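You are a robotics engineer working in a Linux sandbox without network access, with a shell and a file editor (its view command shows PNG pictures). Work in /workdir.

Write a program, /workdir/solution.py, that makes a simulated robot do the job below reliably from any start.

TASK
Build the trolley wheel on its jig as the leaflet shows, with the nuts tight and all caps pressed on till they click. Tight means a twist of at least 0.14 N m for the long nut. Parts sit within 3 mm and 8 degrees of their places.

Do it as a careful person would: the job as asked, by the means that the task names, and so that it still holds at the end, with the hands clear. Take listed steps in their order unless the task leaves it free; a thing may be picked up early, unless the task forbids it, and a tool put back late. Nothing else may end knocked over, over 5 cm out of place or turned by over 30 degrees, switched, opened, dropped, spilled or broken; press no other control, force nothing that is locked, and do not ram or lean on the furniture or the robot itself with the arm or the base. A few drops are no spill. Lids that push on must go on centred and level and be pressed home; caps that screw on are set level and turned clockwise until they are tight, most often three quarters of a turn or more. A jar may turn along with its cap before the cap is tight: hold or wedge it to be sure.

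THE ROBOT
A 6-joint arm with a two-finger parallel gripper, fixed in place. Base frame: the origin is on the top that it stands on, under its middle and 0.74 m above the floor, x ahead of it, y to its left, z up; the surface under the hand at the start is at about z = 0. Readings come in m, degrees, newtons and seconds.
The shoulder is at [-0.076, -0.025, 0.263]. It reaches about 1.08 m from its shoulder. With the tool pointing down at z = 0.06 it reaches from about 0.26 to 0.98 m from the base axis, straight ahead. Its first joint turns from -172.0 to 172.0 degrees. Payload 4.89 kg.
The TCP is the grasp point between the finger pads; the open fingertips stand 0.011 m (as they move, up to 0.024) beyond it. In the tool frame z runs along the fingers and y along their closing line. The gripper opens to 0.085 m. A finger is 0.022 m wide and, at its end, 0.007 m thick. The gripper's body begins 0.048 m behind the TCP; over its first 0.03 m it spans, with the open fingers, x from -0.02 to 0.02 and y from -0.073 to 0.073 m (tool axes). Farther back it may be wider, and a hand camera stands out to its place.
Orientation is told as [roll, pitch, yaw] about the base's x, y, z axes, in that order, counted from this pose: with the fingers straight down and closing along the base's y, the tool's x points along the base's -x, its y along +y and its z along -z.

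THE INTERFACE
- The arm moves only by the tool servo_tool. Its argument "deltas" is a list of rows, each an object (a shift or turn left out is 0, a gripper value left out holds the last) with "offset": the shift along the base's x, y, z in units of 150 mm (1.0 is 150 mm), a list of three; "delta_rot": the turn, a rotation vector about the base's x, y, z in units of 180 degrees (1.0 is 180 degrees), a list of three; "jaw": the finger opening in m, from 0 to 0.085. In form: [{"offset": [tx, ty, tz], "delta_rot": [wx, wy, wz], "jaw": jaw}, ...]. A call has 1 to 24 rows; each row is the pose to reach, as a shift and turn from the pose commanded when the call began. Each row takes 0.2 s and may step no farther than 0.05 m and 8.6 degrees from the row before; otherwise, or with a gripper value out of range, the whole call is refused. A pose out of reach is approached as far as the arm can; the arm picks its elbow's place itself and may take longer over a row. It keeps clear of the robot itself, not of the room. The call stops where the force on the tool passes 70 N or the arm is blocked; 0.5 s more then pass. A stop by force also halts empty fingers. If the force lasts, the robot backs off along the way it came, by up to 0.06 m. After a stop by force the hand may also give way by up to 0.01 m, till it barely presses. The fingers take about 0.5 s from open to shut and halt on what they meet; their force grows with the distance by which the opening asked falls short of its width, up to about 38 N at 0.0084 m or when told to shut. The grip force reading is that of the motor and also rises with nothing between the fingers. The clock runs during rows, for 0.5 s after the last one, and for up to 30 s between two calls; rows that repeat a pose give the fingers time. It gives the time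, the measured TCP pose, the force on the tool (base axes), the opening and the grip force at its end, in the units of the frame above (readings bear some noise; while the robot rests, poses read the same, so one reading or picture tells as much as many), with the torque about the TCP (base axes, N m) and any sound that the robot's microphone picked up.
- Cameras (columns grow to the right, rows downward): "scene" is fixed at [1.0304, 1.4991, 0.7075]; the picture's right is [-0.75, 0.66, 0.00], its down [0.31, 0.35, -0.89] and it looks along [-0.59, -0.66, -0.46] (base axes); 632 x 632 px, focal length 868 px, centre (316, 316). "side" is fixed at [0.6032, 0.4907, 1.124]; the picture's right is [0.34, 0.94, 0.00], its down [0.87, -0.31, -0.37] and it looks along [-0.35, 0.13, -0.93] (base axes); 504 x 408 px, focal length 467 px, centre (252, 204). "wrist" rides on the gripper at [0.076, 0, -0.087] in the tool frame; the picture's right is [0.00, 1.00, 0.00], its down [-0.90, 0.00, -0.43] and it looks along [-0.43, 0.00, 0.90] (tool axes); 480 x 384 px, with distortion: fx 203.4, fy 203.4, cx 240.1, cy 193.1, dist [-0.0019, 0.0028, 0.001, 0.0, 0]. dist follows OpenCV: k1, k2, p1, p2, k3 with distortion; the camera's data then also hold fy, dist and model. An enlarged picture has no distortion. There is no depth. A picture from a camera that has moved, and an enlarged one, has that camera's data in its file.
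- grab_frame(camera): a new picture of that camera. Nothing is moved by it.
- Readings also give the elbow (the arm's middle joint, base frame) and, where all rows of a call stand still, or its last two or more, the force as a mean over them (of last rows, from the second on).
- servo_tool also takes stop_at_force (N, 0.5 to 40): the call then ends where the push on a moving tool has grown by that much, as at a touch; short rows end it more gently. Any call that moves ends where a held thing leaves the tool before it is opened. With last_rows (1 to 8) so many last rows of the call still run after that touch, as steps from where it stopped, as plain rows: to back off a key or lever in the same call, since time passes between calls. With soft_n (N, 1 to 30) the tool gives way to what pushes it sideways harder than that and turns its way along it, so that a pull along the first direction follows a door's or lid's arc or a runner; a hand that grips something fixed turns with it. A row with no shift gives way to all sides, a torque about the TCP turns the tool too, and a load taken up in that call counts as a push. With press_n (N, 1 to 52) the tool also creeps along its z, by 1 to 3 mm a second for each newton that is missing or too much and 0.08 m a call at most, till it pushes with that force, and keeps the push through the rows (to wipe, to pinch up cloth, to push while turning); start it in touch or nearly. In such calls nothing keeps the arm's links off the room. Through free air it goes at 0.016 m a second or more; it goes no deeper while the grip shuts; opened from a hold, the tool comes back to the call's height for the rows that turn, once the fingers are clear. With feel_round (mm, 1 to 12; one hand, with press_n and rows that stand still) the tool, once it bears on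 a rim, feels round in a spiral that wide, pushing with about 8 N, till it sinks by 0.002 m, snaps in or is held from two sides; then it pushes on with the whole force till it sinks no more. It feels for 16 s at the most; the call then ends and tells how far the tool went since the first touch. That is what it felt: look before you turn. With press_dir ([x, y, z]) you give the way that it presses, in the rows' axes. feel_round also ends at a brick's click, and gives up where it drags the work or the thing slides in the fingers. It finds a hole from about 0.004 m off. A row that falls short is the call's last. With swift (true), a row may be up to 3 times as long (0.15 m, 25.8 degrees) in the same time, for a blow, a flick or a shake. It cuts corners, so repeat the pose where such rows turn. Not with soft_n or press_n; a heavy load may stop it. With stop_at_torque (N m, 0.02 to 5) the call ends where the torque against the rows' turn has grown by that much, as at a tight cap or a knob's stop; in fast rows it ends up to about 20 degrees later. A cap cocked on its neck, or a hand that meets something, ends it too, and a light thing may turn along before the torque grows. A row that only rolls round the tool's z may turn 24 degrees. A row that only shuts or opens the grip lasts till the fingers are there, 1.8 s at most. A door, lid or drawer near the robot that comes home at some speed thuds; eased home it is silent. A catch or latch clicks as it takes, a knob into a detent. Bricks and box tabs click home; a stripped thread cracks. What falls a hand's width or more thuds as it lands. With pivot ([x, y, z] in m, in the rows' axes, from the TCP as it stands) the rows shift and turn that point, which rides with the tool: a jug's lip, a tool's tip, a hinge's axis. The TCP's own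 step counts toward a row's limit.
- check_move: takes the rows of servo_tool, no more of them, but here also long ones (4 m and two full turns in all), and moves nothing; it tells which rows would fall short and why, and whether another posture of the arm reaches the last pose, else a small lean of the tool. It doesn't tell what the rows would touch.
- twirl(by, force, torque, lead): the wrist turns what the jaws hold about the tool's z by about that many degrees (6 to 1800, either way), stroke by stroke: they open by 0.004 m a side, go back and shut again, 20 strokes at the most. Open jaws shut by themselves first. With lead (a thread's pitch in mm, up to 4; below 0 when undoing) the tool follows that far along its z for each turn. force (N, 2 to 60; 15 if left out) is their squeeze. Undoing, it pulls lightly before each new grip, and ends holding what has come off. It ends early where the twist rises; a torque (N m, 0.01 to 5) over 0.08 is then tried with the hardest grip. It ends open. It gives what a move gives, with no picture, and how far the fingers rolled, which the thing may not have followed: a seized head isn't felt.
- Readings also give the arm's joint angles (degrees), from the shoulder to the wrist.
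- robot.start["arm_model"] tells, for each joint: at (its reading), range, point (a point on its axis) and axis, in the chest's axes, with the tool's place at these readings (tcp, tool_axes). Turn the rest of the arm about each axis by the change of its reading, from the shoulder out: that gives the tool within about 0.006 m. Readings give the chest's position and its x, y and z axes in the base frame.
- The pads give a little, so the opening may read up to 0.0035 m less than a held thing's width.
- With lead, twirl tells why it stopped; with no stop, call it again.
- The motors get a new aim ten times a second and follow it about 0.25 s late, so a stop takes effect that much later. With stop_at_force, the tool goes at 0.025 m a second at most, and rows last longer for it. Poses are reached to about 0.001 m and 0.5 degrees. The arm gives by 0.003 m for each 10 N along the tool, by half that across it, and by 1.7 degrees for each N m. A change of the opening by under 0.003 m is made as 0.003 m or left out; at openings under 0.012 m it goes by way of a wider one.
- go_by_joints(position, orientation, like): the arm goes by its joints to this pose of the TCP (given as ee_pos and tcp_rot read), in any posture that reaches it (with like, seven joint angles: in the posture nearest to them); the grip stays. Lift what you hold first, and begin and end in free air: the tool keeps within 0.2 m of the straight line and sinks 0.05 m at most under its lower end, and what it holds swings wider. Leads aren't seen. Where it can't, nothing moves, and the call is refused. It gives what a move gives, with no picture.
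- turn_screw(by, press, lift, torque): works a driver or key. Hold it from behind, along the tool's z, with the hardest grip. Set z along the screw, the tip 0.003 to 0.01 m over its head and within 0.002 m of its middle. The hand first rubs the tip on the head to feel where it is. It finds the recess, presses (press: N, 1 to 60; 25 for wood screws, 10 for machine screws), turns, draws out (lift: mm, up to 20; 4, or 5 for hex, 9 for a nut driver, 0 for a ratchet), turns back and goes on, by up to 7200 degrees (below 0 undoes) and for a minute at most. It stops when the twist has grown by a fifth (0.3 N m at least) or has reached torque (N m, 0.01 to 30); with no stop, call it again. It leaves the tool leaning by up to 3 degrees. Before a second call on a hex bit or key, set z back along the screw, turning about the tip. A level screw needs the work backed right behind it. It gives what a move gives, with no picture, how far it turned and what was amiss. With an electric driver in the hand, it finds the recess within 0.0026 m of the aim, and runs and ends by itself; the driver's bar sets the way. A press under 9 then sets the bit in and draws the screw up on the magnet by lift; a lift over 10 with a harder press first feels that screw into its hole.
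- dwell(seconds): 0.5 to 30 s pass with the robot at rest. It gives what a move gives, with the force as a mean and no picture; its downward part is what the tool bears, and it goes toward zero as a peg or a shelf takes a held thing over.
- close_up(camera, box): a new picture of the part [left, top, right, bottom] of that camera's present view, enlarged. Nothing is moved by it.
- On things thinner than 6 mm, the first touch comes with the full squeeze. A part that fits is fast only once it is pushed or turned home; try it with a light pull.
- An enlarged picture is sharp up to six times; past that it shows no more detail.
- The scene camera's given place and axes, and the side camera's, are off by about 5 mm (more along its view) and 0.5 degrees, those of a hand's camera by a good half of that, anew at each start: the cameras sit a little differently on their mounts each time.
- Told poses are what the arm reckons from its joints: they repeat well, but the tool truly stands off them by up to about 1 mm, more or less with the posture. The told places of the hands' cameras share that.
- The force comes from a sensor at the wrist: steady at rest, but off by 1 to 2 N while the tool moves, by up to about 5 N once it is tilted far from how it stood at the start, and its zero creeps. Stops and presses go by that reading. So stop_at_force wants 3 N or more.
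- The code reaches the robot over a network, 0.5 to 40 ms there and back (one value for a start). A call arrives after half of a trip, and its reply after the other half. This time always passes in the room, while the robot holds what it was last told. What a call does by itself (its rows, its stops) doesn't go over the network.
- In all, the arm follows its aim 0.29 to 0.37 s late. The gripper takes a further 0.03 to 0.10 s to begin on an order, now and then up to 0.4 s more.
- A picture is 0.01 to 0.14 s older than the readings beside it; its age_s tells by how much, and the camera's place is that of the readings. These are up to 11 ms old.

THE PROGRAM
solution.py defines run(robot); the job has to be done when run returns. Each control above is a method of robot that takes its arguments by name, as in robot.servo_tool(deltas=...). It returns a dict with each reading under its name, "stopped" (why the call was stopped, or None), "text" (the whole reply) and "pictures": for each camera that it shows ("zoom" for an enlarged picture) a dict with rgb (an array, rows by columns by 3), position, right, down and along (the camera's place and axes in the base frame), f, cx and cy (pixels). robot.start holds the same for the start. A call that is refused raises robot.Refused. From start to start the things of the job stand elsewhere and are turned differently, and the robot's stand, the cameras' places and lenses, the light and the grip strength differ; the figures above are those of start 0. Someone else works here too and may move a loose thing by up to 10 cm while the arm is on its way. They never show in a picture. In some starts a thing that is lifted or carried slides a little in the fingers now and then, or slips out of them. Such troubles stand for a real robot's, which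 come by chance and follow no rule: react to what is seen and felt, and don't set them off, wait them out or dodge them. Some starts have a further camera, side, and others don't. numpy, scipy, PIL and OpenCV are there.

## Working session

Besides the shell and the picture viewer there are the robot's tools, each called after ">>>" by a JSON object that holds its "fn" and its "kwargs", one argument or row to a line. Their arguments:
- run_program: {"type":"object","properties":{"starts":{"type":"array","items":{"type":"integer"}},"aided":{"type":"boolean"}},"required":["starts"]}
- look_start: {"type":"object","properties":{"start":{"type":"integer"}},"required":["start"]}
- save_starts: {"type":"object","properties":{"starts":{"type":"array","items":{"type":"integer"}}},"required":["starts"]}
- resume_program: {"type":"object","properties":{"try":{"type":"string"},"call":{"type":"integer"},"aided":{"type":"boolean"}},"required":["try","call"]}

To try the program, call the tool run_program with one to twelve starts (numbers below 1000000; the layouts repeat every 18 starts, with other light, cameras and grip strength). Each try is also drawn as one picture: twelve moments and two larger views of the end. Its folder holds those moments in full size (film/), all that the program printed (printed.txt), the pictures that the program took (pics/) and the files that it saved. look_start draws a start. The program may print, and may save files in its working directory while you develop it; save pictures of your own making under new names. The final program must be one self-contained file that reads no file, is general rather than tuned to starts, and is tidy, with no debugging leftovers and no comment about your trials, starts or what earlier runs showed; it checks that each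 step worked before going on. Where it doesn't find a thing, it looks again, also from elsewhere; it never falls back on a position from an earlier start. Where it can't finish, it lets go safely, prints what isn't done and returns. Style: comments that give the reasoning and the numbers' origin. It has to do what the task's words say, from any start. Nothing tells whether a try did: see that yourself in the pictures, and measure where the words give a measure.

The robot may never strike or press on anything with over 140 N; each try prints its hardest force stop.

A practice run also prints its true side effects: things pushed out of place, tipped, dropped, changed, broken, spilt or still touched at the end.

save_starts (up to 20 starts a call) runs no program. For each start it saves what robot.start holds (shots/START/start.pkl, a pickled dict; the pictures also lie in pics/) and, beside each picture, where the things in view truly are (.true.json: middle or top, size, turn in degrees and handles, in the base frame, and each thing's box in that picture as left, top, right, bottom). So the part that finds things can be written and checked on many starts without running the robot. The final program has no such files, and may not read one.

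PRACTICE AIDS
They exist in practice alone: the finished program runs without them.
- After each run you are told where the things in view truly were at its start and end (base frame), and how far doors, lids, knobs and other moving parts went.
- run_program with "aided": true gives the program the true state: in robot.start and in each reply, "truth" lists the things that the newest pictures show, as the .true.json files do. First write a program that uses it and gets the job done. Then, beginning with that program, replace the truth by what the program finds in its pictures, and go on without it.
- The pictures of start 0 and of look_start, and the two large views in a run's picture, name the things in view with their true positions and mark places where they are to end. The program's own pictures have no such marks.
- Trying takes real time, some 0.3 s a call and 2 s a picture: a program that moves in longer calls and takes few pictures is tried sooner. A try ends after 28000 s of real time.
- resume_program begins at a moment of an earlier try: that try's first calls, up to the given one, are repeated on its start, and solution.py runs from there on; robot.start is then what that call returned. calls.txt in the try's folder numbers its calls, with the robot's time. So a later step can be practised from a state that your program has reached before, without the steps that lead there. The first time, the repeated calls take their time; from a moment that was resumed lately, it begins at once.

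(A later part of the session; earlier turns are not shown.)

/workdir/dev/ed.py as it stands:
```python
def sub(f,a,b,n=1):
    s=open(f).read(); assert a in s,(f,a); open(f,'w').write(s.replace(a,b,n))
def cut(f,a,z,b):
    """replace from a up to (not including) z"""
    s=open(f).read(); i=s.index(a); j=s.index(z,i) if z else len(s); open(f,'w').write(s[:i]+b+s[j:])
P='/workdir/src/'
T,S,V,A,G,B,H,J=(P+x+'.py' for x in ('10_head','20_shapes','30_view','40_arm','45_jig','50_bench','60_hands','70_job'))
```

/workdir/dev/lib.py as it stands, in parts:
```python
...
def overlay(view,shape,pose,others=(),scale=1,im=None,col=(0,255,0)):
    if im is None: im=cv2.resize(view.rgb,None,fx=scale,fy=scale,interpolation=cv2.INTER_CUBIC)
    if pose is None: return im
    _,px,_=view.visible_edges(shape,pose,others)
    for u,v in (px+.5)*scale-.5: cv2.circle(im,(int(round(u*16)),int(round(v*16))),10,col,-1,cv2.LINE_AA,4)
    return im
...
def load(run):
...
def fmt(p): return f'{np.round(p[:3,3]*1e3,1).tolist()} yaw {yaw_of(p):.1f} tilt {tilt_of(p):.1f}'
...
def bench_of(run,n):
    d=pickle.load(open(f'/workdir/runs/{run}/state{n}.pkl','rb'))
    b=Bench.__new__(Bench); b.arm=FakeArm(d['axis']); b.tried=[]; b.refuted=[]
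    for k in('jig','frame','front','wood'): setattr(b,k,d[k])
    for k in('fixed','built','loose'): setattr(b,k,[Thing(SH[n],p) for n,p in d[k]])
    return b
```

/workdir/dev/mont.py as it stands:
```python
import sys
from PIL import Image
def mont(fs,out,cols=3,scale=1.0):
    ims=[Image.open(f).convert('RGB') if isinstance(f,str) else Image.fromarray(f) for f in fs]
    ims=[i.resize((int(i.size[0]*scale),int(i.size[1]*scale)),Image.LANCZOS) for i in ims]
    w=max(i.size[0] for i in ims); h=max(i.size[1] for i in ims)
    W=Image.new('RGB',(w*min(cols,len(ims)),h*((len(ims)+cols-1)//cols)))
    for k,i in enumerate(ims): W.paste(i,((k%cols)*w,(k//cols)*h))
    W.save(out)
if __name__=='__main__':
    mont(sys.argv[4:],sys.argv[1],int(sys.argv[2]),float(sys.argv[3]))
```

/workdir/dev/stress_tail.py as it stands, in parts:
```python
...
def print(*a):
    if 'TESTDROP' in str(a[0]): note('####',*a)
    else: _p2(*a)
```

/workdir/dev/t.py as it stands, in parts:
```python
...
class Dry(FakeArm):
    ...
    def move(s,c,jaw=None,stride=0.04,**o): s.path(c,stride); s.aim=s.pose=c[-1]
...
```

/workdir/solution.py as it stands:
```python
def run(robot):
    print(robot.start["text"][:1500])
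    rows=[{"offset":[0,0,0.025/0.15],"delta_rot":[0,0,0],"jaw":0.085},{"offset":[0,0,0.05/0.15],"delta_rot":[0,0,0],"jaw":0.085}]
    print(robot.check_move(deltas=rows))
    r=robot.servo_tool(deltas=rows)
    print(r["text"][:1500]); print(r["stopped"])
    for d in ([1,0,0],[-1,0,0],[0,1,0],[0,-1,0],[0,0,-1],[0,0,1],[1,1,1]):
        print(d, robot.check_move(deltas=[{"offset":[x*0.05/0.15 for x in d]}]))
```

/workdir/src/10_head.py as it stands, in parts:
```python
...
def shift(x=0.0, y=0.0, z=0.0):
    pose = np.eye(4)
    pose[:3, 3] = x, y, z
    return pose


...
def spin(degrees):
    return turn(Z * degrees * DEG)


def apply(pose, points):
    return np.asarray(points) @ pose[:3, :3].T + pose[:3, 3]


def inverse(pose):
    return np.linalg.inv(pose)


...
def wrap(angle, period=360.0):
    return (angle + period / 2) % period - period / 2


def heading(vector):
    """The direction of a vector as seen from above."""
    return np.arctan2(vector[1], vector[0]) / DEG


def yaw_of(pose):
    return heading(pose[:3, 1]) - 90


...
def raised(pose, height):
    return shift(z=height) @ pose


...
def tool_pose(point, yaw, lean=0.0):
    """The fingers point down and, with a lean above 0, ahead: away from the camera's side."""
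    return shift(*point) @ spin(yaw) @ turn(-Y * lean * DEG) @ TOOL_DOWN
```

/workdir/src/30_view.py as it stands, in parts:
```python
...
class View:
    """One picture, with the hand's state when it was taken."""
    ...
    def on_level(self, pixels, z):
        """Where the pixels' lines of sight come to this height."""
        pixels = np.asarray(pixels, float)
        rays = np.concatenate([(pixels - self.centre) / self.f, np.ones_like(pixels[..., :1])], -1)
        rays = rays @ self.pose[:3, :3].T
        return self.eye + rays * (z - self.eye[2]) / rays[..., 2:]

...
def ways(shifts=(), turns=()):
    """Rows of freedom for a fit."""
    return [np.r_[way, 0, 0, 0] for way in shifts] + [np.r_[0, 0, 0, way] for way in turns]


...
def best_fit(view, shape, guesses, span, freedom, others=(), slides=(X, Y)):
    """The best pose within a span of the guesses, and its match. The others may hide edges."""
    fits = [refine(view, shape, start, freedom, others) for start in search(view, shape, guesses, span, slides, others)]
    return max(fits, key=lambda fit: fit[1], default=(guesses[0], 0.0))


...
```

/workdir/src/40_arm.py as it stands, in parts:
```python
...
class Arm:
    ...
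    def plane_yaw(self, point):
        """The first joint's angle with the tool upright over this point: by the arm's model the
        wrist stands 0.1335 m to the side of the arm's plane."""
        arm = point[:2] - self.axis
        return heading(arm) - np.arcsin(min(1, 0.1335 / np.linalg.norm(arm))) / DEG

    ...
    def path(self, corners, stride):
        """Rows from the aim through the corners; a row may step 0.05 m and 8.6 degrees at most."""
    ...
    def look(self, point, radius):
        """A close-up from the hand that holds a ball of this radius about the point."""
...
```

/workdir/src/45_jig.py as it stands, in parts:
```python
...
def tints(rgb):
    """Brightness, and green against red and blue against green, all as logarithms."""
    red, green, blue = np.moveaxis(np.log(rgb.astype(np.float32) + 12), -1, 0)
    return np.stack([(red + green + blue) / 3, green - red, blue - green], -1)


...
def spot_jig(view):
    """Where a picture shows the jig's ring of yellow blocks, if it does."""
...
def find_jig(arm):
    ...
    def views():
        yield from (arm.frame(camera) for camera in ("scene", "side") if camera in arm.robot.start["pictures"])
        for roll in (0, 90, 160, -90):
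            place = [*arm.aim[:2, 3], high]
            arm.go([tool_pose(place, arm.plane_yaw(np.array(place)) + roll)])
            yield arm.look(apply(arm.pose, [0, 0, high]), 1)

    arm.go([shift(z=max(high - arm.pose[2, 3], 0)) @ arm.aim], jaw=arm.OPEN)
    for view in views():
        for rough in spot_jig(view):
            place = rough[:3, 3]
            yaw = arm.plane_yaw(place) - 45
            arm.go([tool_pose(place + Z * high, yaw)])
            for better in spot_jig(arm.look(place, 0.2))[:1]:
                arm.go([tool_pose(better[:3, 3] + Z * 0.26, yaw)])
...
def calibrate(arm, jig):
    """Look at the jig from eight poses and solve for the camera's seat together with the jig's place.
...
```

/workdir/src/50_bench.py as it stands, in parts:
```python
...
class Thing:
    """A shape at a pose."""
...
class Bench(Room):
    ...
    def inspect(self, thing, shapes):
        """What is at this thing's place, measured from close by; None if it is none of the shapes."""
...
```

>>> {"fn": "run_program", "kwargs": {
  "starts": [66]
}}

```text
start 66: the program ran to its end; ended at 1 s after 9 calls; force stops 0; side effects: none; picture: runs/053_start66/film.png
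truly, at the start (base frame, m): 
truly, at the end (base frame, m): 
short by 0.022 m and 0.0 degrees; another posture of the arm reaches the last pose)", 'pictures': {}}
clock: 0.9
ee_pos: [-0.2485, 0.3796, 0.3329]
tcp_rot: [0.0, 0.0, 0.0]
wrist_force: [-0.2, 0.8, -1.0]
moment: [-0.11, -0.02, 0.01]
grip_width: 0.0851
finger_force: 0.1
joint angles: [113.2, -0.7, 0.0, 107.5, 106.8, 90.0, 113.2]
elbow: [0.055, -0.007, 0.688]
out of reach, approached as far as the arm can: row 1 (row 1: the arm would meet the robot's body; short by 0.022 m and 0.0 degrees)
joints allow a turn about the tool's z of: [60.0, -280.0]
chest position: [0.0001, -0.0001, 0.2629]
chest axes: [[1.0, 0.0, 0.0], [0.0, 1.0, 0.0], [0.0, 0.0, 1.0]]
None
[1, 0, 0] {'stopped': None, 'text': "would fall short: row 1 (row 1: the arm would meet the robot's body; short by 0.048 m and 0.0 degrees; no clear posture reaches the last pose from here; it does with the tool turned by [-15.0, 0.0, 0.0] degrees about the base axes)", 'would fall short': "row 1 (row 1: the arm would meet the robot's body; short by 0.048 m and 0.0 degrees; no clear posture reaches the last pose from here; it does with the tool turned by [-15.0, 0.0, 0.0] degrees about the base axes)", 'pictures': {}}
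[-1, 0, 0] {'stopped': None, 'text': 'every row is in reach', 'every row is in reach': '', 'pictures': {}}
[0, 1, 0] {'stopped': None, 'text': 'every row is in reach', 'every row is in reach': '', 'pictures': {}}
[0, -1, 0] {'stopped': None, 'text': "would fall short: row 1 (row 1: the arm would meet the robot's body; short by 0.05 m and 0.0 degrees; no clear posture reaches the last pose from here; it does with the tool turned by [-15.0, 0.0, 0.0] degrees about the base axes)", 'would fall short': "row 1 (row 1: the arm would meet the robot's body; short by 0.05 m and 0.0 degrees; no clear posture reaches the last pose from here; it does with the tool turned by [-15.0, 0.0, 0.0] degrees about the base axes)", 'pictures': {}}
[0, 0, -1] {'stopped': None, 'text': 'every row is in reach', 'every row is in reach': '', 'pictures': {}}
[0, 0, 1] {'stopped': None, 'text': "would fall short: row 1 (row 1: the arm would meet the robot's body; short by 0.046 m and 0.0 degrees; another posture of the arm reaches the last pose)", 'would fall short': "row 1 (row 1: the arm would meet the robot's body; short by 0.046 m and 0.0 degrees; another posture of the arm reaches the last pose)", 'pictures': {}}
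[1, 1, 1] {'stopped': None, 'text': 'every row is in reach', 'every row is in reach': '', 'pictures': {}}
```

```bash
cd /workdir && cp final_051.py solution.py && python3 dev/mont.py tmp/a.png 2 1 shots/66/pics/000_scene.png shots/66/pics/000_side.png; head -c 1800 runs/053_start66/printed.txt
```

```text
clock: 0.0
ee_pos: [-0.2486, 0.3795, 0.3298]
tcp_rot: [0.0, 0.0, 0.0]
wrist_force: [0.0, 0.0, 0.0]
moment: [0.0, 0.0, 0.0]
grip_width: 0.0851
finger_force: 0.0
joint angles: [113.2, -0.5, 0.0, 107.8, 107.3, 90.0, 113.2]
elbow: [0.0552, -0.0058, 0.688]
chest position: [0.0001, -0.0001, 0.2629]
chest axes: [[1.0, 0.0, 0.0], [0.0, 1.0, 0.0], [0.0, 0.0, 1.0]]
{'stopped': None, 'text': "would fall short: row 1, 2 (row 1: the arm would meet the robot's body; short by 0.022 m and 0.0 degrees; another posture of the arm reaches the last pose)", 'would fall short': "row 1, 2 (row 1: the arm would meet the robot's body; short by 0.022 m and 0.0 degrees; another posture of the arm reaches the last pose)", 'pictures': {}}
clock: 0.9
ee_pos: [-0.2485, 0.3796, 0.3329]
tcp_rot: [0.0, 0.0, 0.0]
wrist_force: [-0.2, 0.8, -1.0]
moment: [-0.11, -0.02, 0.01]
grip_width: 0.0851
finger_force: 0.1
joint angles: [113.2, -0.7, 0.0, 107.5, 106.8, 90.0, 113.2]
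elbow: [0.055, -0.007, 0.688]
out of reach, approached as far as the arm can: row 1 (row 1: the arm would meet the robot's body; short by 0.022 m and 0.0 degrees)
joints allow a turn about the tool's z of: [60.0, -280.0]
chest position: [0.0001, -0.0001, 0.2629]
chest axes: [[1.0, 0.0, 0.0], [0.0, 1.0, 0.0], [0.0, 0.0, 1.0]]
None
[1, 0, 0] {'stopped': None, 'text': "would fall short: row 1 (row 1: the arm would meet the robot's body; short by 0.048 m and 0.0 degrees; no clear posture reaches the last pose from here; it does with the tool turned by [-15.0, 0.0, 0.0] degrees about the base axes)", 'would fall short': "row 1 (row 1: the arm would meet the robot's body; short by 0.048 m and 0.0 degrees; no clear posture reaches the last pose from here; it does with the tool turned by [-15.0, 0.0, 0.0] degrees about the base axes)", 'pictures': {
```

View /workdir/tmp/a.png

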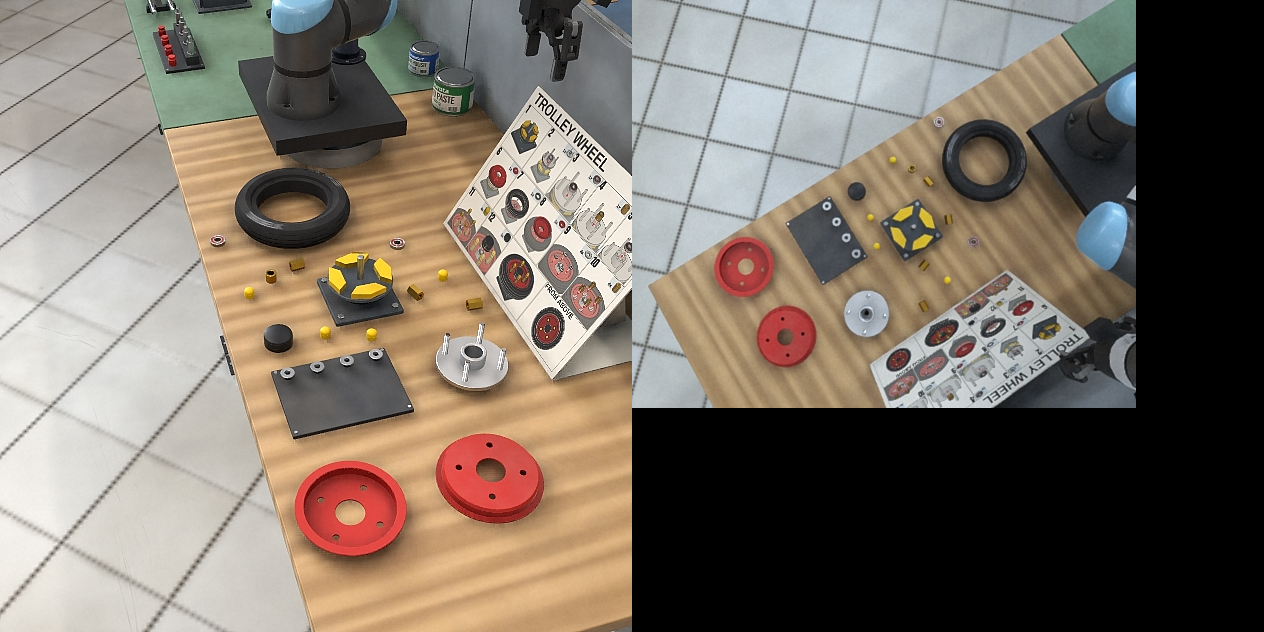

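```bash
cd /workdir/dev && python3 - <<'E'
from ed import *
sub(G,'''            arm.go([tool_pose(place, arm.plane_yaw(np.array(place)) + roll)])
            yield arm.look(apply(arm.pose, [0, 0, high]), 1)

    arm.go([shift(z=max(high - arm.pose[2, 3], 0)) @ arm.aim], jaw=arm.OPEN)
    for view in views():
        for rough in spot_jig(view):
            place = rough[:3, 3]
            yaw = arm.plane_yaw(place) - 45
            arm.go([tool_pose(place + Z * high, yaw)])
''','''            arm.move([tool_pose(place, arm.plane_yaw(np.array(place)) + roll)])
            yield arm.look(apply(arm.pose, [0, 0, high]), 1)

    def risen():
        return raised(arm.aim, max(high - arm.aim[2, 3], 0))

    arm.move([risen()], arm.OPEN)
    for view in views():
        for rough in spot_jig(view):
            place = rough[:3, 3]
            yaw = arm.plane_yaw(place) - 45
            # Folded up, the arm may meet the robot's body; then it first stretches along the bench.
            routes = [[shift(*(place[:2] - arm.axis) * share) @ risen(), tool_pose(place + Z * high, yaw)]
                      for share in (0, 0.1, 0.2, 0.4)]
            arm.go(next(filter(arm.reaches, routes), routes[-1]), arm.OPEN)
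''')
E
cd /workdir; ls runs/051_start72/pics | wc -l; cat runs/051_start72/printed.txt | cut -c1-200; ls runs/051_start72/film; ls runs/051_start72/pics | tail -20 | tr '\n' ' '; python3 dev/mont.py tmp/a.png 4 1 $(ls runs/051_start72/pics/*zoom.png | sort -V | awk -F/ '{split($NF,a,"_"); if(a[1]>=596 && a[1]<=640) print}' | head -12)
```

```text
1296
Trying again: the hub slipped out of the fingers.
Trying again: the lower rim half slipped out of the fingers.
Trying again: the lower rim half slipped out of the fingers.
Trying again: the lower rim half couldn't be taken.
Trying again: the lower rim half couldn't be taken.
Trying again: the lower rim half couldn't be taken.
Trying again: the lower rim half couldn't be taken.
Trying again: no lower rim half is to be seen.
Trying again: the lower rim half couldn't be taken.
Trying again: the lower rim half couldn't be taken.
Trying again: the lower rim half couldn't be taken.
Trying again: the lower rim half couldn't be taken.
Trying again: the lower rim half couldn't be taken.
Stopped: the lower rim half couldn't be mounted. Not mounted: lower rim half, tyre, upper rim half, washer, washer, washer, washer, long nut, long nut, long nut, long nut, stud cap, stud cap, stud cap
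00_0s.png
01_48s.png
02_140s.png
03_226s.png
04_352s.png
05_663s.png
06_821s.png
07_1130s.png
08_1400s.png
09_1721s.png
10_2358s.png
11_2511s.png
979_zoom.json 979_zoom.png 980_zoom.json 980_zoom.png 983_zoom.json 983_zoom.png 984_zoom.json 984_zoom.png 986_zoom.json 986_zoom.png 987_zoom.json 987_zoom.png 990_zoom.json 990_zoom.png 991_zoom.json 991_zoom.png 994_zoom.json 994_zoom.png 997_zoom.json 997_zoom.png 
```

View /workdir/tmp/a.png

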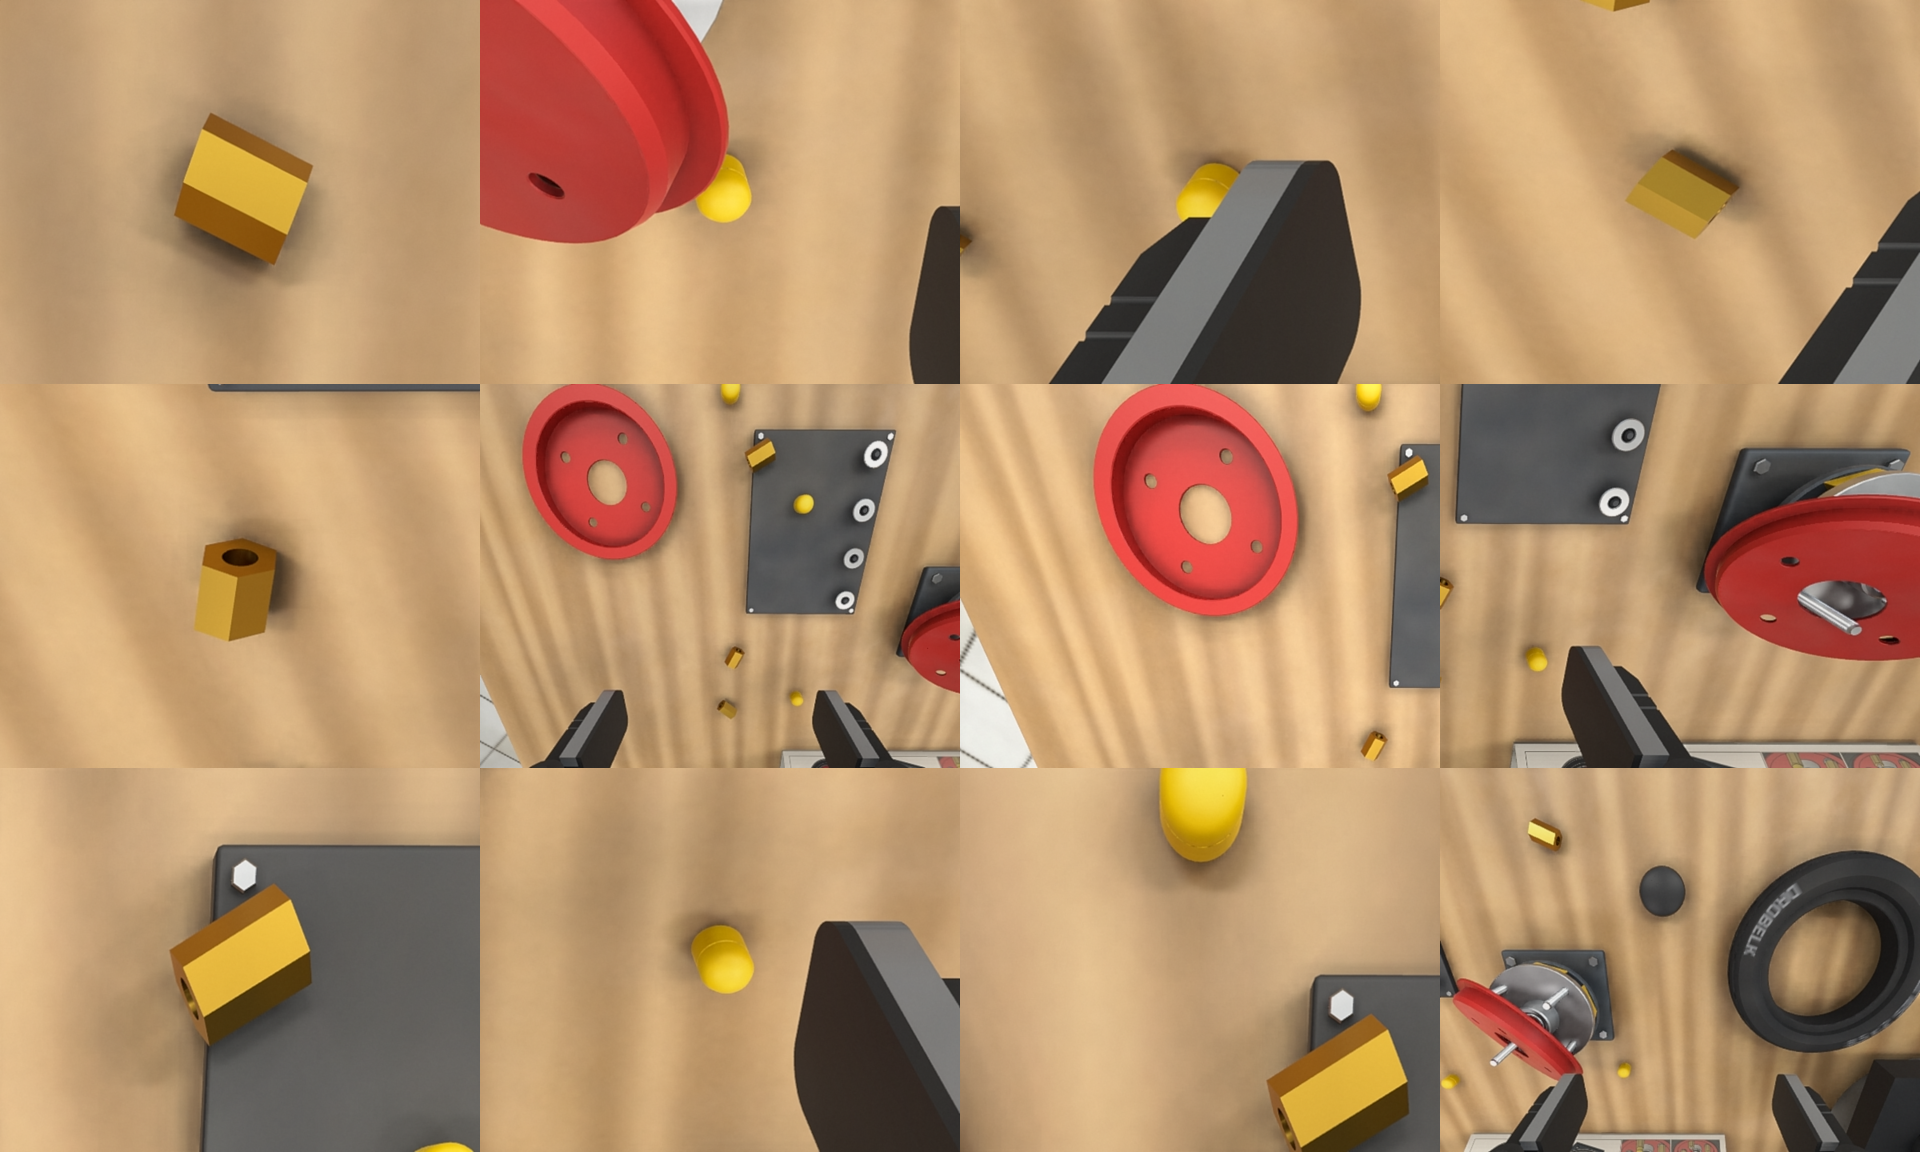

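```bash
cd /workdir; cat dev/hooks.py dev/full.py dev/goon.py dev/stress.py; head -60 runs/051_start72/calls.txt | tr '\n' ';'; cat runs/051_start72/pics/007_zoom.json 2>/dev/null; ls runs/051_start72/pics | grep -E '^0[0-5][0-9]_.*png' | tr '\n' ' '
```

```text
# ================= DEV HOOKS (not in the final file)
import pickle, os, time
_LOG=[]; _N=[0]; _CAM={}
def _pack(v): return dict(rgb=v.rgb,f=v.f,cx=v.centre[0]+.5,cy=v.centre[1]+.5,position=v.told[:3,3],right=v.told[:3,0],down=v.told[:3,1],along=v.told[:3,2])
def _save(im,tag):
    cv2.putText(im,f'{_N[0]} {tag}',(4,14),0,0.5,(0,0,0),3); cv2.putText(im,f'{_N[0]} {tag}',(4,14),0,0.5,(255,255,255),1)
    cv2.imwrite(f'v{_N[0]:03d}.jpg',im[...,::-1]); _N[0]+=1
def show(view,shape=None,pose=None,tag='',others=()):
    im=view.rgb.copy()
    if pose is not None:
        _,px,_=view.visible_edges(shape,pose,others)
        for u,v in px: cv2.circle(im,(int(round(u*16)),int(round(v*16))),8,(0,255,0),-1,cv2.LINE_AA,4)
    _save(im,tag)
def fmt(p): return 'None' if p is None else f'{np.round(p[:3,3]*1e3,1).tolist()} yaw {yaw_of(p):.1f} tilt {tilt_of(p):.1f}'
def keep(v,tag,**k): _LOG.append(dict(tag=tag,pic=_pack(v),tool=v.tool,w=v.opening,**k)); return v
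def side(robot,P,half,cam='scene',tag=''):
    p=robot.grab_frame(camera=cam)['pictures'][cam] if cam not in _CAM else _CAM[cam]
    _CAM[cam]=p
    c=np.array([p['right'],p['down'],p['along']])@(np.array(P)-p['position']); u,v=p['cx']+p['f']*c[0]/c[2],p['cy']+p['f']*c[1]/c[2]; h=max(p['f']*half/c[2],20)
    H,W=p['rgb'].shape[:2]; u=np.clip(u,h,W-h); v=np.clip(v,h,H-h)
    im=robot.close_up(camera=cam,box=[float(u-h),float(v-h),float(u+h),float(v+h)])['pictures']['zoom']['rgb']
    _save(cv2.resize(im,(int(384*im.shape[1]/im.shape[0]),384),interpolation=cv2.INTER_AREA),tag)
TRACE=[1]
_LAST={}
def note(*a):
    with open('trace.txt','a') as f: f.write(' '.join(map(str,a))+'\n')
def trace(tag,views,shape,pose,match,others=(),fits=None,guess=None):
    if tag!='scan':
        with open('log.pkl','ab') as f: pickle.dump(dict(n=_N[0],tag=tag,shape=shape.name,pose=pose,match=match,guess=guess,others=[(s.name,p) for s,p in others],views=[dict(_pack(v),rgb=cv2.imencode('.png',v.rgb)[1],tool=v.tool,w=v.opening,pose=v.pose) for v in views]),f)
    extra=''; _LAST.update(match=match,n=_N[0])
    if fits:
        best={}
        for p,m,s in fits:
            if p is not None:
                k=s.name[:6]+('-L' if tilt_of(p)>45 else ''); best[k]=max(best.get(k,0),m)
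        extra=' '.join(f'{k}:{m:.2f}' for k,m in best.items())
    note(f'  [{_N[0]}] {tag} {shape.name} {fmt(pose)} m={match:.2f} {extra} t={time.process_time():.0f}')
    if TRACE[0]:
        for v in views: show(v,shape,pose,f'{tag} {shape.name} {match:.2f}',others)
_run=run; _mount=Job.mount; _call=Arm.call; _CALLS=[0]; _T=[0]; _JOB=[None]
class _Counting:
    def __init__(s,r): s._r=r
    def __getattr__(s,n):
        v=getattr(s._r,n)
        if n in('start','Refused') or not callable(v): return v
        def f(**k):
            _CALLS[0]+=1; r=v(**k)
            if n=='check_move' and 'would fall short' in r:
                with open('moves.txt','a') as o: o.write(f'[{_N[0]}] check {r["text"][:300]}\n')
            return r
        return f
def _c(self,control,**k):
    r=_call(self,control,**k); _T[0]=r['clock']
    with open('moves.txt','a') as f: f.write(f"[{_N[0]}] {r['clock']:.1f} #{_CALLS[0]} {control[:5]} n={len(k.get('deltas',()))} {[x for x in k if x!='deltas']} jaw={k.get('deltas',[{}])[0].get('jaw')} p={np.round(np.array(r['ee_pos'])*1e3,1).tolist()} r={r['tcp_rot']} F={r['wrist_force']} M={r['moment']} w={r['grip_width']} {(r.get('stopped') or '')[:60]}\n")
    if r.get('stopped') and 'stop_at_force' not in k: note('   !!',control,r['stopped'][:150])
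    if r.get('heard'): note('   heard',r['heard'])
    return r
Arm.call=_c
_SH={s.name:s for s in (JIG,RACK,STAND,LEAFLET,*HOLDS)}
def _dump(job,name):
    b=job.bench; pk=lambda L:[(t.shape.name,t.pose) for t in L]
    pickle.dump(dict(mount=job.arm.mount,jig=b.jig,frame=b.frame,front=b.front,wood=b.wood,fixed=pk(b.fixed),built=pk(b.built),loose=pk(b.loose),wheel=job.wheel,axis=job.arm.axis),open(name,'wb'))
def restore(robot,d):
    if 'arm_model' not in robot.start: robot.start['arm_model']={'point':[list(d['axis']-robot.start['chest position'][:2])]}
    arm=Arm(_Counting(robot)); arm.mount=d['mount']; b=Bench.__new__(Bench); b.arm=arm; b.tried=[]; b.refuted=[]
    for k in('jig','frame','front','wood'): setattr(b,k,d[k])
    for k in('fixed','built','loose'): setattr(b,k,[Thing(_SH[n],p) for n,p in d[k]])
    job=Job.__new__(Job); job.arm,job.bench,job.hands,job.wheel=arm,b,Hands(b),d['wheel']; _JOB[0]=job
    return job
def _m(self,i):
    _JOB[0]=self; _dump(self,f'state{i}.pkl')
    note(f'=== step {i} {STEPS[i][0].name} clock {_T[0]:.0f} call {_CALLS[0]}'); _mount(self,i)
Job.mount=_m
_print=print
def print(*a): note('####',*a); _print(f'[{_N[0]} t{_T[0]:.0f}]',*a)
def guarded(f,*a):
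    import traceback
    try: f(*a); print('finished')
    except Exception: note(traceback.format_exc()); print(traceback.format_exc()[-260:])
    if _JOB[0]: _dump(_JOB[0],'state_end.pkl')
def run(robot): guarded(_run,_Counting(robot))
def test(job): job.done=FIRST; job.build()
_run=run; _mount=Job.mount; _call=Arm.call; _CALLS=[0]; _T=[0]; _JOB=[None]
class _Counting:
    def __init__(s,r): s._r=r
    def __getattr__(s,n):
        v=getattr(s._r,n)
        if n in('start','Refused') or not callable(v): return v
        def f(**k):
            _CALLS[0]+=1; r=v(**k)
            if n=='check_move' and 'would fall short' in r:
                with open('moves.txt','a') as o: o.write(f'[{_N[0]}] check {r["text"][:300]}\n')
            return r
        return f
def _c(self,control,**k):
    r=_call(self,control,**k); _T[0]=r['clock']
    with open('moves.txt','a') as f: f.write(f"[{_N[0]}] {r['clock']:.1f} #{_CALLS[0]} {control[:5]} n={len(k.get('deltas',()))} {[x for x in k if x!='deltas']} jaw={k.get('deltas',[{}])[0].get('jaw')} p={np.round(np.array(r['ee_pos'])*1e3,1).tolist()} r={r['tcp_rot']} F={r['wrist_force']} M={r['moment']} w={r['grip_width']} {(r.get('stopped') or '')[:60]}\n")
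    if r.get('stopped') and 'stop_at_force' not in k: note('   !!',control,r['stopped'][:150])
    if r.get('heard'): note('   heard',r['heard'])
    return r
Arm.call=_c
_SH={s.name:s for s in (JIG,RACK,STAND,LEAFLET,*HOLDS)}
def _dump(job,name):
    b=job.bench; pk=lambda L:[(t.shape.name,t.pose) for t in L]
    pickle.dump(dict(mount=job.arm.mount,jig=b.jig,frame=b.frame,front=b.front,wood=b.wood,fixed=pk(b.fixed),built=pk(b.built),loose=pk(b.loose),wheel=job.wheel,axis=job.arm.axis),open(name,'wb'))
def restore(robot,d):
    if 'arm_model' not in robot.start: robot.start['arm_model']={'point':[list(d['axis']-robot.start['chest position'][:2])]}
    arm=Arm(_Counting(robot)); arm.mount=d['mount']; b=Bench.__new__(Bench); b.arm=arm; b.tried=[]; b.refuted=[]
    for k in('jig','frame','front','wood'): setattr(b,k,d[k])
    for k in('fixed','built','loose'): setattr(b,k,[Thing(_SH[n],p) for n,p in d[k]])
    job=Job.__new__(Job); job.arm,job.bench,job.hands,job.wheel=arm,b,Hands(b),d['wheel']; _JOB[0]=job
    return job
def _m(self,i):
    _JOB[0]=self; _dump(self,f'state{i}.pkl')
    note(f'=== step {i} {STEPS[i][0].name} clock {_T[0]:.0f} call {_CALLS[0]}'); _mount(self,i)
Job.mount=_m
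_print=print
def print(*a): note('####',*a); _print(f'[{_N[0]} t{_T[0]:.0f}]',*a)
def guarded(f,*a):
    import traceback
    try: f(*a); print('finished')
    except Exception: note(traceback.format_exc()); print(traceback.format_exc()[-260:])
    if _JOB[0]: _dump(_JOB[0],'state_end.pkl')
def run(robot): guarded(_run,_Counting(robot))
_rng=[None]; _dropped=set(); _insert=Job.insert; _go=Arm.go; _ARMED=[None]
def _ins(self,step):
    if _rng[0] is None: _rng[0]=np.random.default_rng(int(abs(self.bench.jig[0,3])*1e9)%100000)
    if self.done not in _dropped and _rng[0].random()<(P_SMALL if step[0].small else P_BIG): _ARMED[0]=_rng[0].uniform(*RANGE)
    _dropped.add(self.done); return _insert(self,step)
def _g(self,corners,*a,**k):
    if _ARMED[0] is None: return _go(self,corners,*a,**k)
    d,_ARMED[0]=_ARMED[0],None
    n=max([i for i,c in enumerate(corners) if apart(c,corners[-1])>d],default=0)
    _go(self,corners[:n+1]); name=self.held.shape.name; at=apply(self.pose,self.held.middle); self.grip(self.opening+0.008); self.held=None
    self.call('dwell',seconds=1.5)
    raise Trouble('TESTDROP %s r=%.0f'%(name,np.linalg.norm((at-_JOB[0].bench.jig[:3,3])[:2])*1e3))
Job.insert=_ins; Arm.go=_g
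_p2=print
def print(*a):
    if 'TESTDROP' in str(a[0]): note('####',*a)
    else: _p2(*a)
P_SMALL,P_BIG,RANGE=0.4,0.0,(0.0,0.13)
1 0.0 s grab_frame;2 1.1 s servo_tool;3 1.1 s grab_frame;4 2.3 s servo_tool;5 2.3 s close_up;6 3.8 s servo_tool;7 3.8 s close_up;8 5.2 s servo_tool;9 5.2 s close_up;10 6.7 s servo_tool;11 6.7 s close_up;12 9.8 s servo_tool;13 9.8 s close_up;14 11.1 s servo_tool;15 11.1 s close_up;16 16.6 s servo_tool;17 19.6 s servo_tool;18 19.6 s close_up;19 21.1 s servo_tool;20 21.1 s close_up;21 24.4 s servo_tool;22 24.4 s close_up;23 25.7 s servo_tool;24 25.7 s close_up;25 26.2 s close_up;26 30.9 s servo_tool;27 30.9 s close_up;28 30.9 s close_up;29 31.2 s close_up;30 31.5 s close_up;31 36.8 s servo_tool;32 36.8 s close_up;33 36.9 s close_up;34 37.2 s close_up;35 37.5 s close_up;36 42.9 s servo_tool;37 42.9 s close_up;38 42.9 s close_up;39 43.4 s close_up;40 44.1 s close_up;41 44.2 s close_up;42 44.3 s close_up;43 44.5 s close_up;44 44.8 s close_up;45 45.0 s close_up;46 45.3 s close_up;47 45.8 s close_up;48 48.0 s close_up;49 49.0 s close_up;50 49.9 s close_up;51 51.0 s close_up;52 52.2 s close_up;53 53.5 s close_up;54 59.9 s servo_tool;55 59.9 s close_up;56 60.0 s close_up;57 60.6 s close_up;58 61.9 s close_up;59 64.4 s close_up;60 70.9 s servo_tool;{"position": [0.127, 0.4819, 0.3475], "right": [-0.2451, 0.9695, 0.0027], "down": [0.8752, 0.2201, 0.4309], "along": [0.4172, 0.108, -0.9024], "f": 630.1, "cx": 243.2, "cy": 317.7, "age_s": 0.019}000_scene.png 000_side.png 000_wrist.png 001_wrist.png 003_scene.png 005_zoom.png 007_zoom.png 009_zoom.png 012_zoom.png 014_zoom.png 016_zoom.png 020_zoom.png 022_zoom.png 025_zoom.png 027_zoom.png 028_zoom.png 031_zoom.png 032_zoom.png 033_zoom.png 034_zoom.png 037_zoom.png 038_zoom.png 039_zoom.png 040_zoom.png 043_zoom.png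 044_zoom.png 045_zoom.png 046_zoom.png 047_zoom.png 048_zoom.png 049_zoom.png 050_zoom.png 051_zoom.png 052_zoom.png 053_zoom.png 054_zoom.png 056_zoom.png 057_zoom.png 058_zoom.png 059_zoom.png 
```

```bash
cd /workdir/dev; cat > r72.py <<'E'
from lib import *
import json,os
R='/workdir/runs/051_start72'
def pic(n):
    f=glob.glob(f'{R}/pics/{n:03d}_*.json')[0]; d=json.load(open(f)); d['rgb']=cv2.imread(f[:-4]+'png')[...,::-1].copy(); return d
CAM=None
def cam():
    d=json.load(open(f'{R}/pics/000_wrist.json')); d['rgb']=None
    return View(d,None,0,np.zeros(6)).told
E
python3 - <<'E'
from r72 import *
C=np.eye(4); C[:3,3]=0.076,0,-0.087; C[:3,:3]=Rotation.from_matrix(np.c_[[0,1,0],[-.9,0,-.43],[-.43,0,.9]]).as_matrix()
old=pickle.load(open('/workdir/runs/049_start36/state4.pkl','rb'))
class A(FakeArm):
    mount=np.zeros(6); seq=[7,9,12,14,16,20,22,25,27,28]
    def go(s,*a,**k): pass
    def look(s,*a):
        v=View(pic(s.seq.pop(0)),np.eye(4),0.085,s.mount); v.tool=v.told@inverse(C); return v
a=A(old['axis']); v=a.look()
g=shift(*v.on_level([240,192],0.05)[:2])
p,m=best_fit(v,JIG,[g@spin(x) for x in range(0,90,5)],0.02,ways(np.eye(3)*0.01,[Z*0.1])); print(fmt(p),m)
jig=calibrate(a,shift(z=-p[2,3])@p); print(fmt(jig),a.mount,fmt(old['jig']),old['axis'])
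view=a.look(); colours = tints(view.rgb).reshape(-1, 3); wood = np.median(colours[colours[:, 2] < np.median(colours[:, 2]) + 0.05], 0)
outward = heading(jig[:2, 3] - a.axis)
frame = shift(*jig[:3, 3]) @ spin(outward + wrap(yaw_of(jig) + 45 - outward, 90))
T=frame@inverse(old['frame']); print(fmt(T))
d=dict(mount=a.mount,jig=jig,frame=frame,front=old['front']+yaw_of(T),wood=wood,axis=a.axis,wheel=jig,loose=[],
  fixed=[('jig',jig),old['fixed'][1]]+[(n,T@p) for n,p in old['fixed'][2:]],built=[(n,raised(jig,p[2,3])) for n,p in old['built']])
pickle.dump(d,open(R+'/state4.pkl','wb'))
print([(n,fmt(p)) for n,p in d['fixed']+d['built']])
ns=sorted(int(os.path.basename(f).split('_')[0]) for f in glob.glob(R+'/pics/*zoom.png')); print([n for n in ns if 540<n<700])
E
cd ..; awk '$1>=520 && $1<=640{printf "%s:%s:%s ",$1,$2,substr($4,1,5)}' runs/051_start72/calls.txt
```

```text
[202.0, 500.4, 3.7] yaw 45.1 tilt 0.0 0.9170984625816345
[199.8, 499.9, 0.0] yaw 45.1 tilt 0.0 [ 0.001 -0.005  0.003 -0.004 -0.002 -0.   ] [199.9, 499.1, 0.0] yaw 44.8 tilt 0.0 [0.06 0.  ]
[2.8, -0.4, 0.0] yaw 0.3 tilt 0.0
[('jig', '[199.8, 499.9, 0.0] yaw 45.1 tilt 0.0'), ("robot's plate", '[0.0, 0.0, 0.0] yaw 0.0 tilt 0.0'), ('washer rack', '[293.2, 699.7, 0.0] yaw -269.8 tilt 0.0'), ('leaflet', '[9.8, 499.4, 0.0] yaw -269.9 tilt 0.0'), ('hub', '[199.8, 499.9, 45.5] yaw 45.1 tilt 0.0'), ('bearing', '[199.8, 499.9, 77.8] yaw 45.1 tilt 0.0')]
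[543, 548, 551, 559, 562, 565, 575, 583, 586, 588, 589, 590, 591, 592, 593, 594, 595, 596, 597, 598, 599, 600, 602, 603, 604, 605, 606, 607, 611, 612, 613, 614, 617, 618, 620, 621, 623, 624, 627, 630, 634, 637, 640, 643, 647, 651, 654, 657, 660, 664, 667, 668, 670, 671, 674, 675, 677, 678, 680, 681, 685, 688, 692, 695, 698]
520:677.1:servo 521:678.3:servo 522:679.5:servo 523:680.8:servo 524:686.2:servo 525:689.2:servo 526:690.4:servo 527:692.0:servo 528:692.0:close 529:692.1:check 530:694.9:servo 531:695.9:servo 532:697.3:servo 533:697.4:check 534:700.7:servo 535:700.7:close 536:700.7:check 537:706.1:servo 538:706.1:close 539:711.4:servo 540:711.4:close 541:711.4:close 542:712.3:close 543:712.9:close 544:713.1:close 545:713.3:close 546:713.6:close 547:713.9:close 548:715.9:close 549:716.9:close 550:717.8:close 551:718.8:close 552:719.6:close 553:725.6:servo 554:725.6:close 555:725.7:close 556:726.3:close 557:727.3:close 558:729.5:close 559:730.3:close 560:736.7:servo 561:738.7:servo 562:738.7:close 563:738.7:close 564:738.8:close 565:739.9:close 566:746.3:servo 567:749.3:servo 568:749.3:close 569:749.3:close 570:754.4:servo 571:754.4:close 572:754.5:close 573:759.3:servo 574:759.3:close 575:759.3:close 576:760.4:check 577:765.4:servo 578:765.4:close 579:765.4:check 580:770.7:servo 581:770.7:close 582:778.1:check 583:781.0:servo 584:781.0:close 585:781.0:check 586:786.2:servo 587:786.2:close 588:794.7:check 589:797.7:servo 590:797.7:close 591:797.7:check 592:803.2:servo 593:803.2:close 594:811.1:check 595:816.5:servo 596:817.8:servo 597:817.8:close 598:817.8:check 599:821.4:servo 600:821.4:close 601:829.8:check 602:832.6:servo 603:832.6:close 604:832.7:check 605:837.9:servo 606:837.9:close 607:845.8:check 608:848.0:servo 609:848.0:close 610:848.0:check 611:853.5:servo 612:854.3:servo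 613:854.3:close 614:866.2:servo 615:866.2:close 616:866.2:close 617:870.8:servo 618:870.8:close 619:870.8:close 620:876.9:servo 621:879.8:servo 622:879.8:close 623:879.8:close 624:884.7:servo 625:884.7:close 626:884.7:close 627:889.4:servo 628:889.4:close 629:889.4:close 630:890.2:check 631:895.8:servo 632:898.6:servo 633:898.6:close 634:898.6:check 635:902.3:servo 636:902.3:close 637:910.2:check 638:912.2:servo 639:912.2:close 640:912.3:check 
```

```bash
cd /workdir/dev; cat >> r72.py <<'E'
C=np.eye(4); C[:3,3]=0.076,0,-0.087; C[:3,:3]=Rotation.from_matrix(np.c_[[0,1,0],[-.9,0,-.43],[-.43,0,.9]]).as_matrix()
def vw(n,m):
    v=View(pic(n),np.eye(4),0.085,m); v.tool=v.told@inverse(C); return v
E
python3 - <<'E'
from r72 import *
b=bench_of('051_start72',4); m=pickle.load(open(R+'/state4.pkl','rb'))['mount']
ims=[]
for pr in ((627,630),(634,637),(640,643),(647,651)):
    vs=[vw(n,m) for n in pr]; b.views_of=lambda *a,**k:vs
    f=b.inspect(Thing(DOME,shift(0.165,0.53,0.07)),[DOME]); print(pr,f and fmt(f.pose), f and f.middle, f and f.pose[:3,2])
    ims+=[overlay(v,DOME,f and f.pose,b.built) for v in vs]
    if f: pickle.dump(f.pose,open('/workdir/tmp/dome72.pkl','wb'))
cv2.imwrite('/workdir/tmp/a.png',np.vstack([np.hstack(ims[:4]),np.hstack(ims[4:])])[...,::-1])
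E
```

```text
(627, 630) [185.1, 515.8, 70.4] yaw -115.9 tilt 40.3 [0.181 0.52  0.077] [-0.442  0.472  0.763]
(634, 637) [185.3, 515.9, 70.6] yaw -115.9 tilt 40.3 [0.181 0.52  0.077] [-0.442  0.473  0.763]
(640, 643) [184.8, 516.3, 67.8] yaw -116.3 tilt 41.1 [0.181 0.521 0.075] [-0.452  0.477  0.754]
(647, 651) [184.9, 516.2, 69.6] yaw -116.0 tilt 40.3 [0.181 0.52  0.076] [-0.443  0.471  0.763]
```

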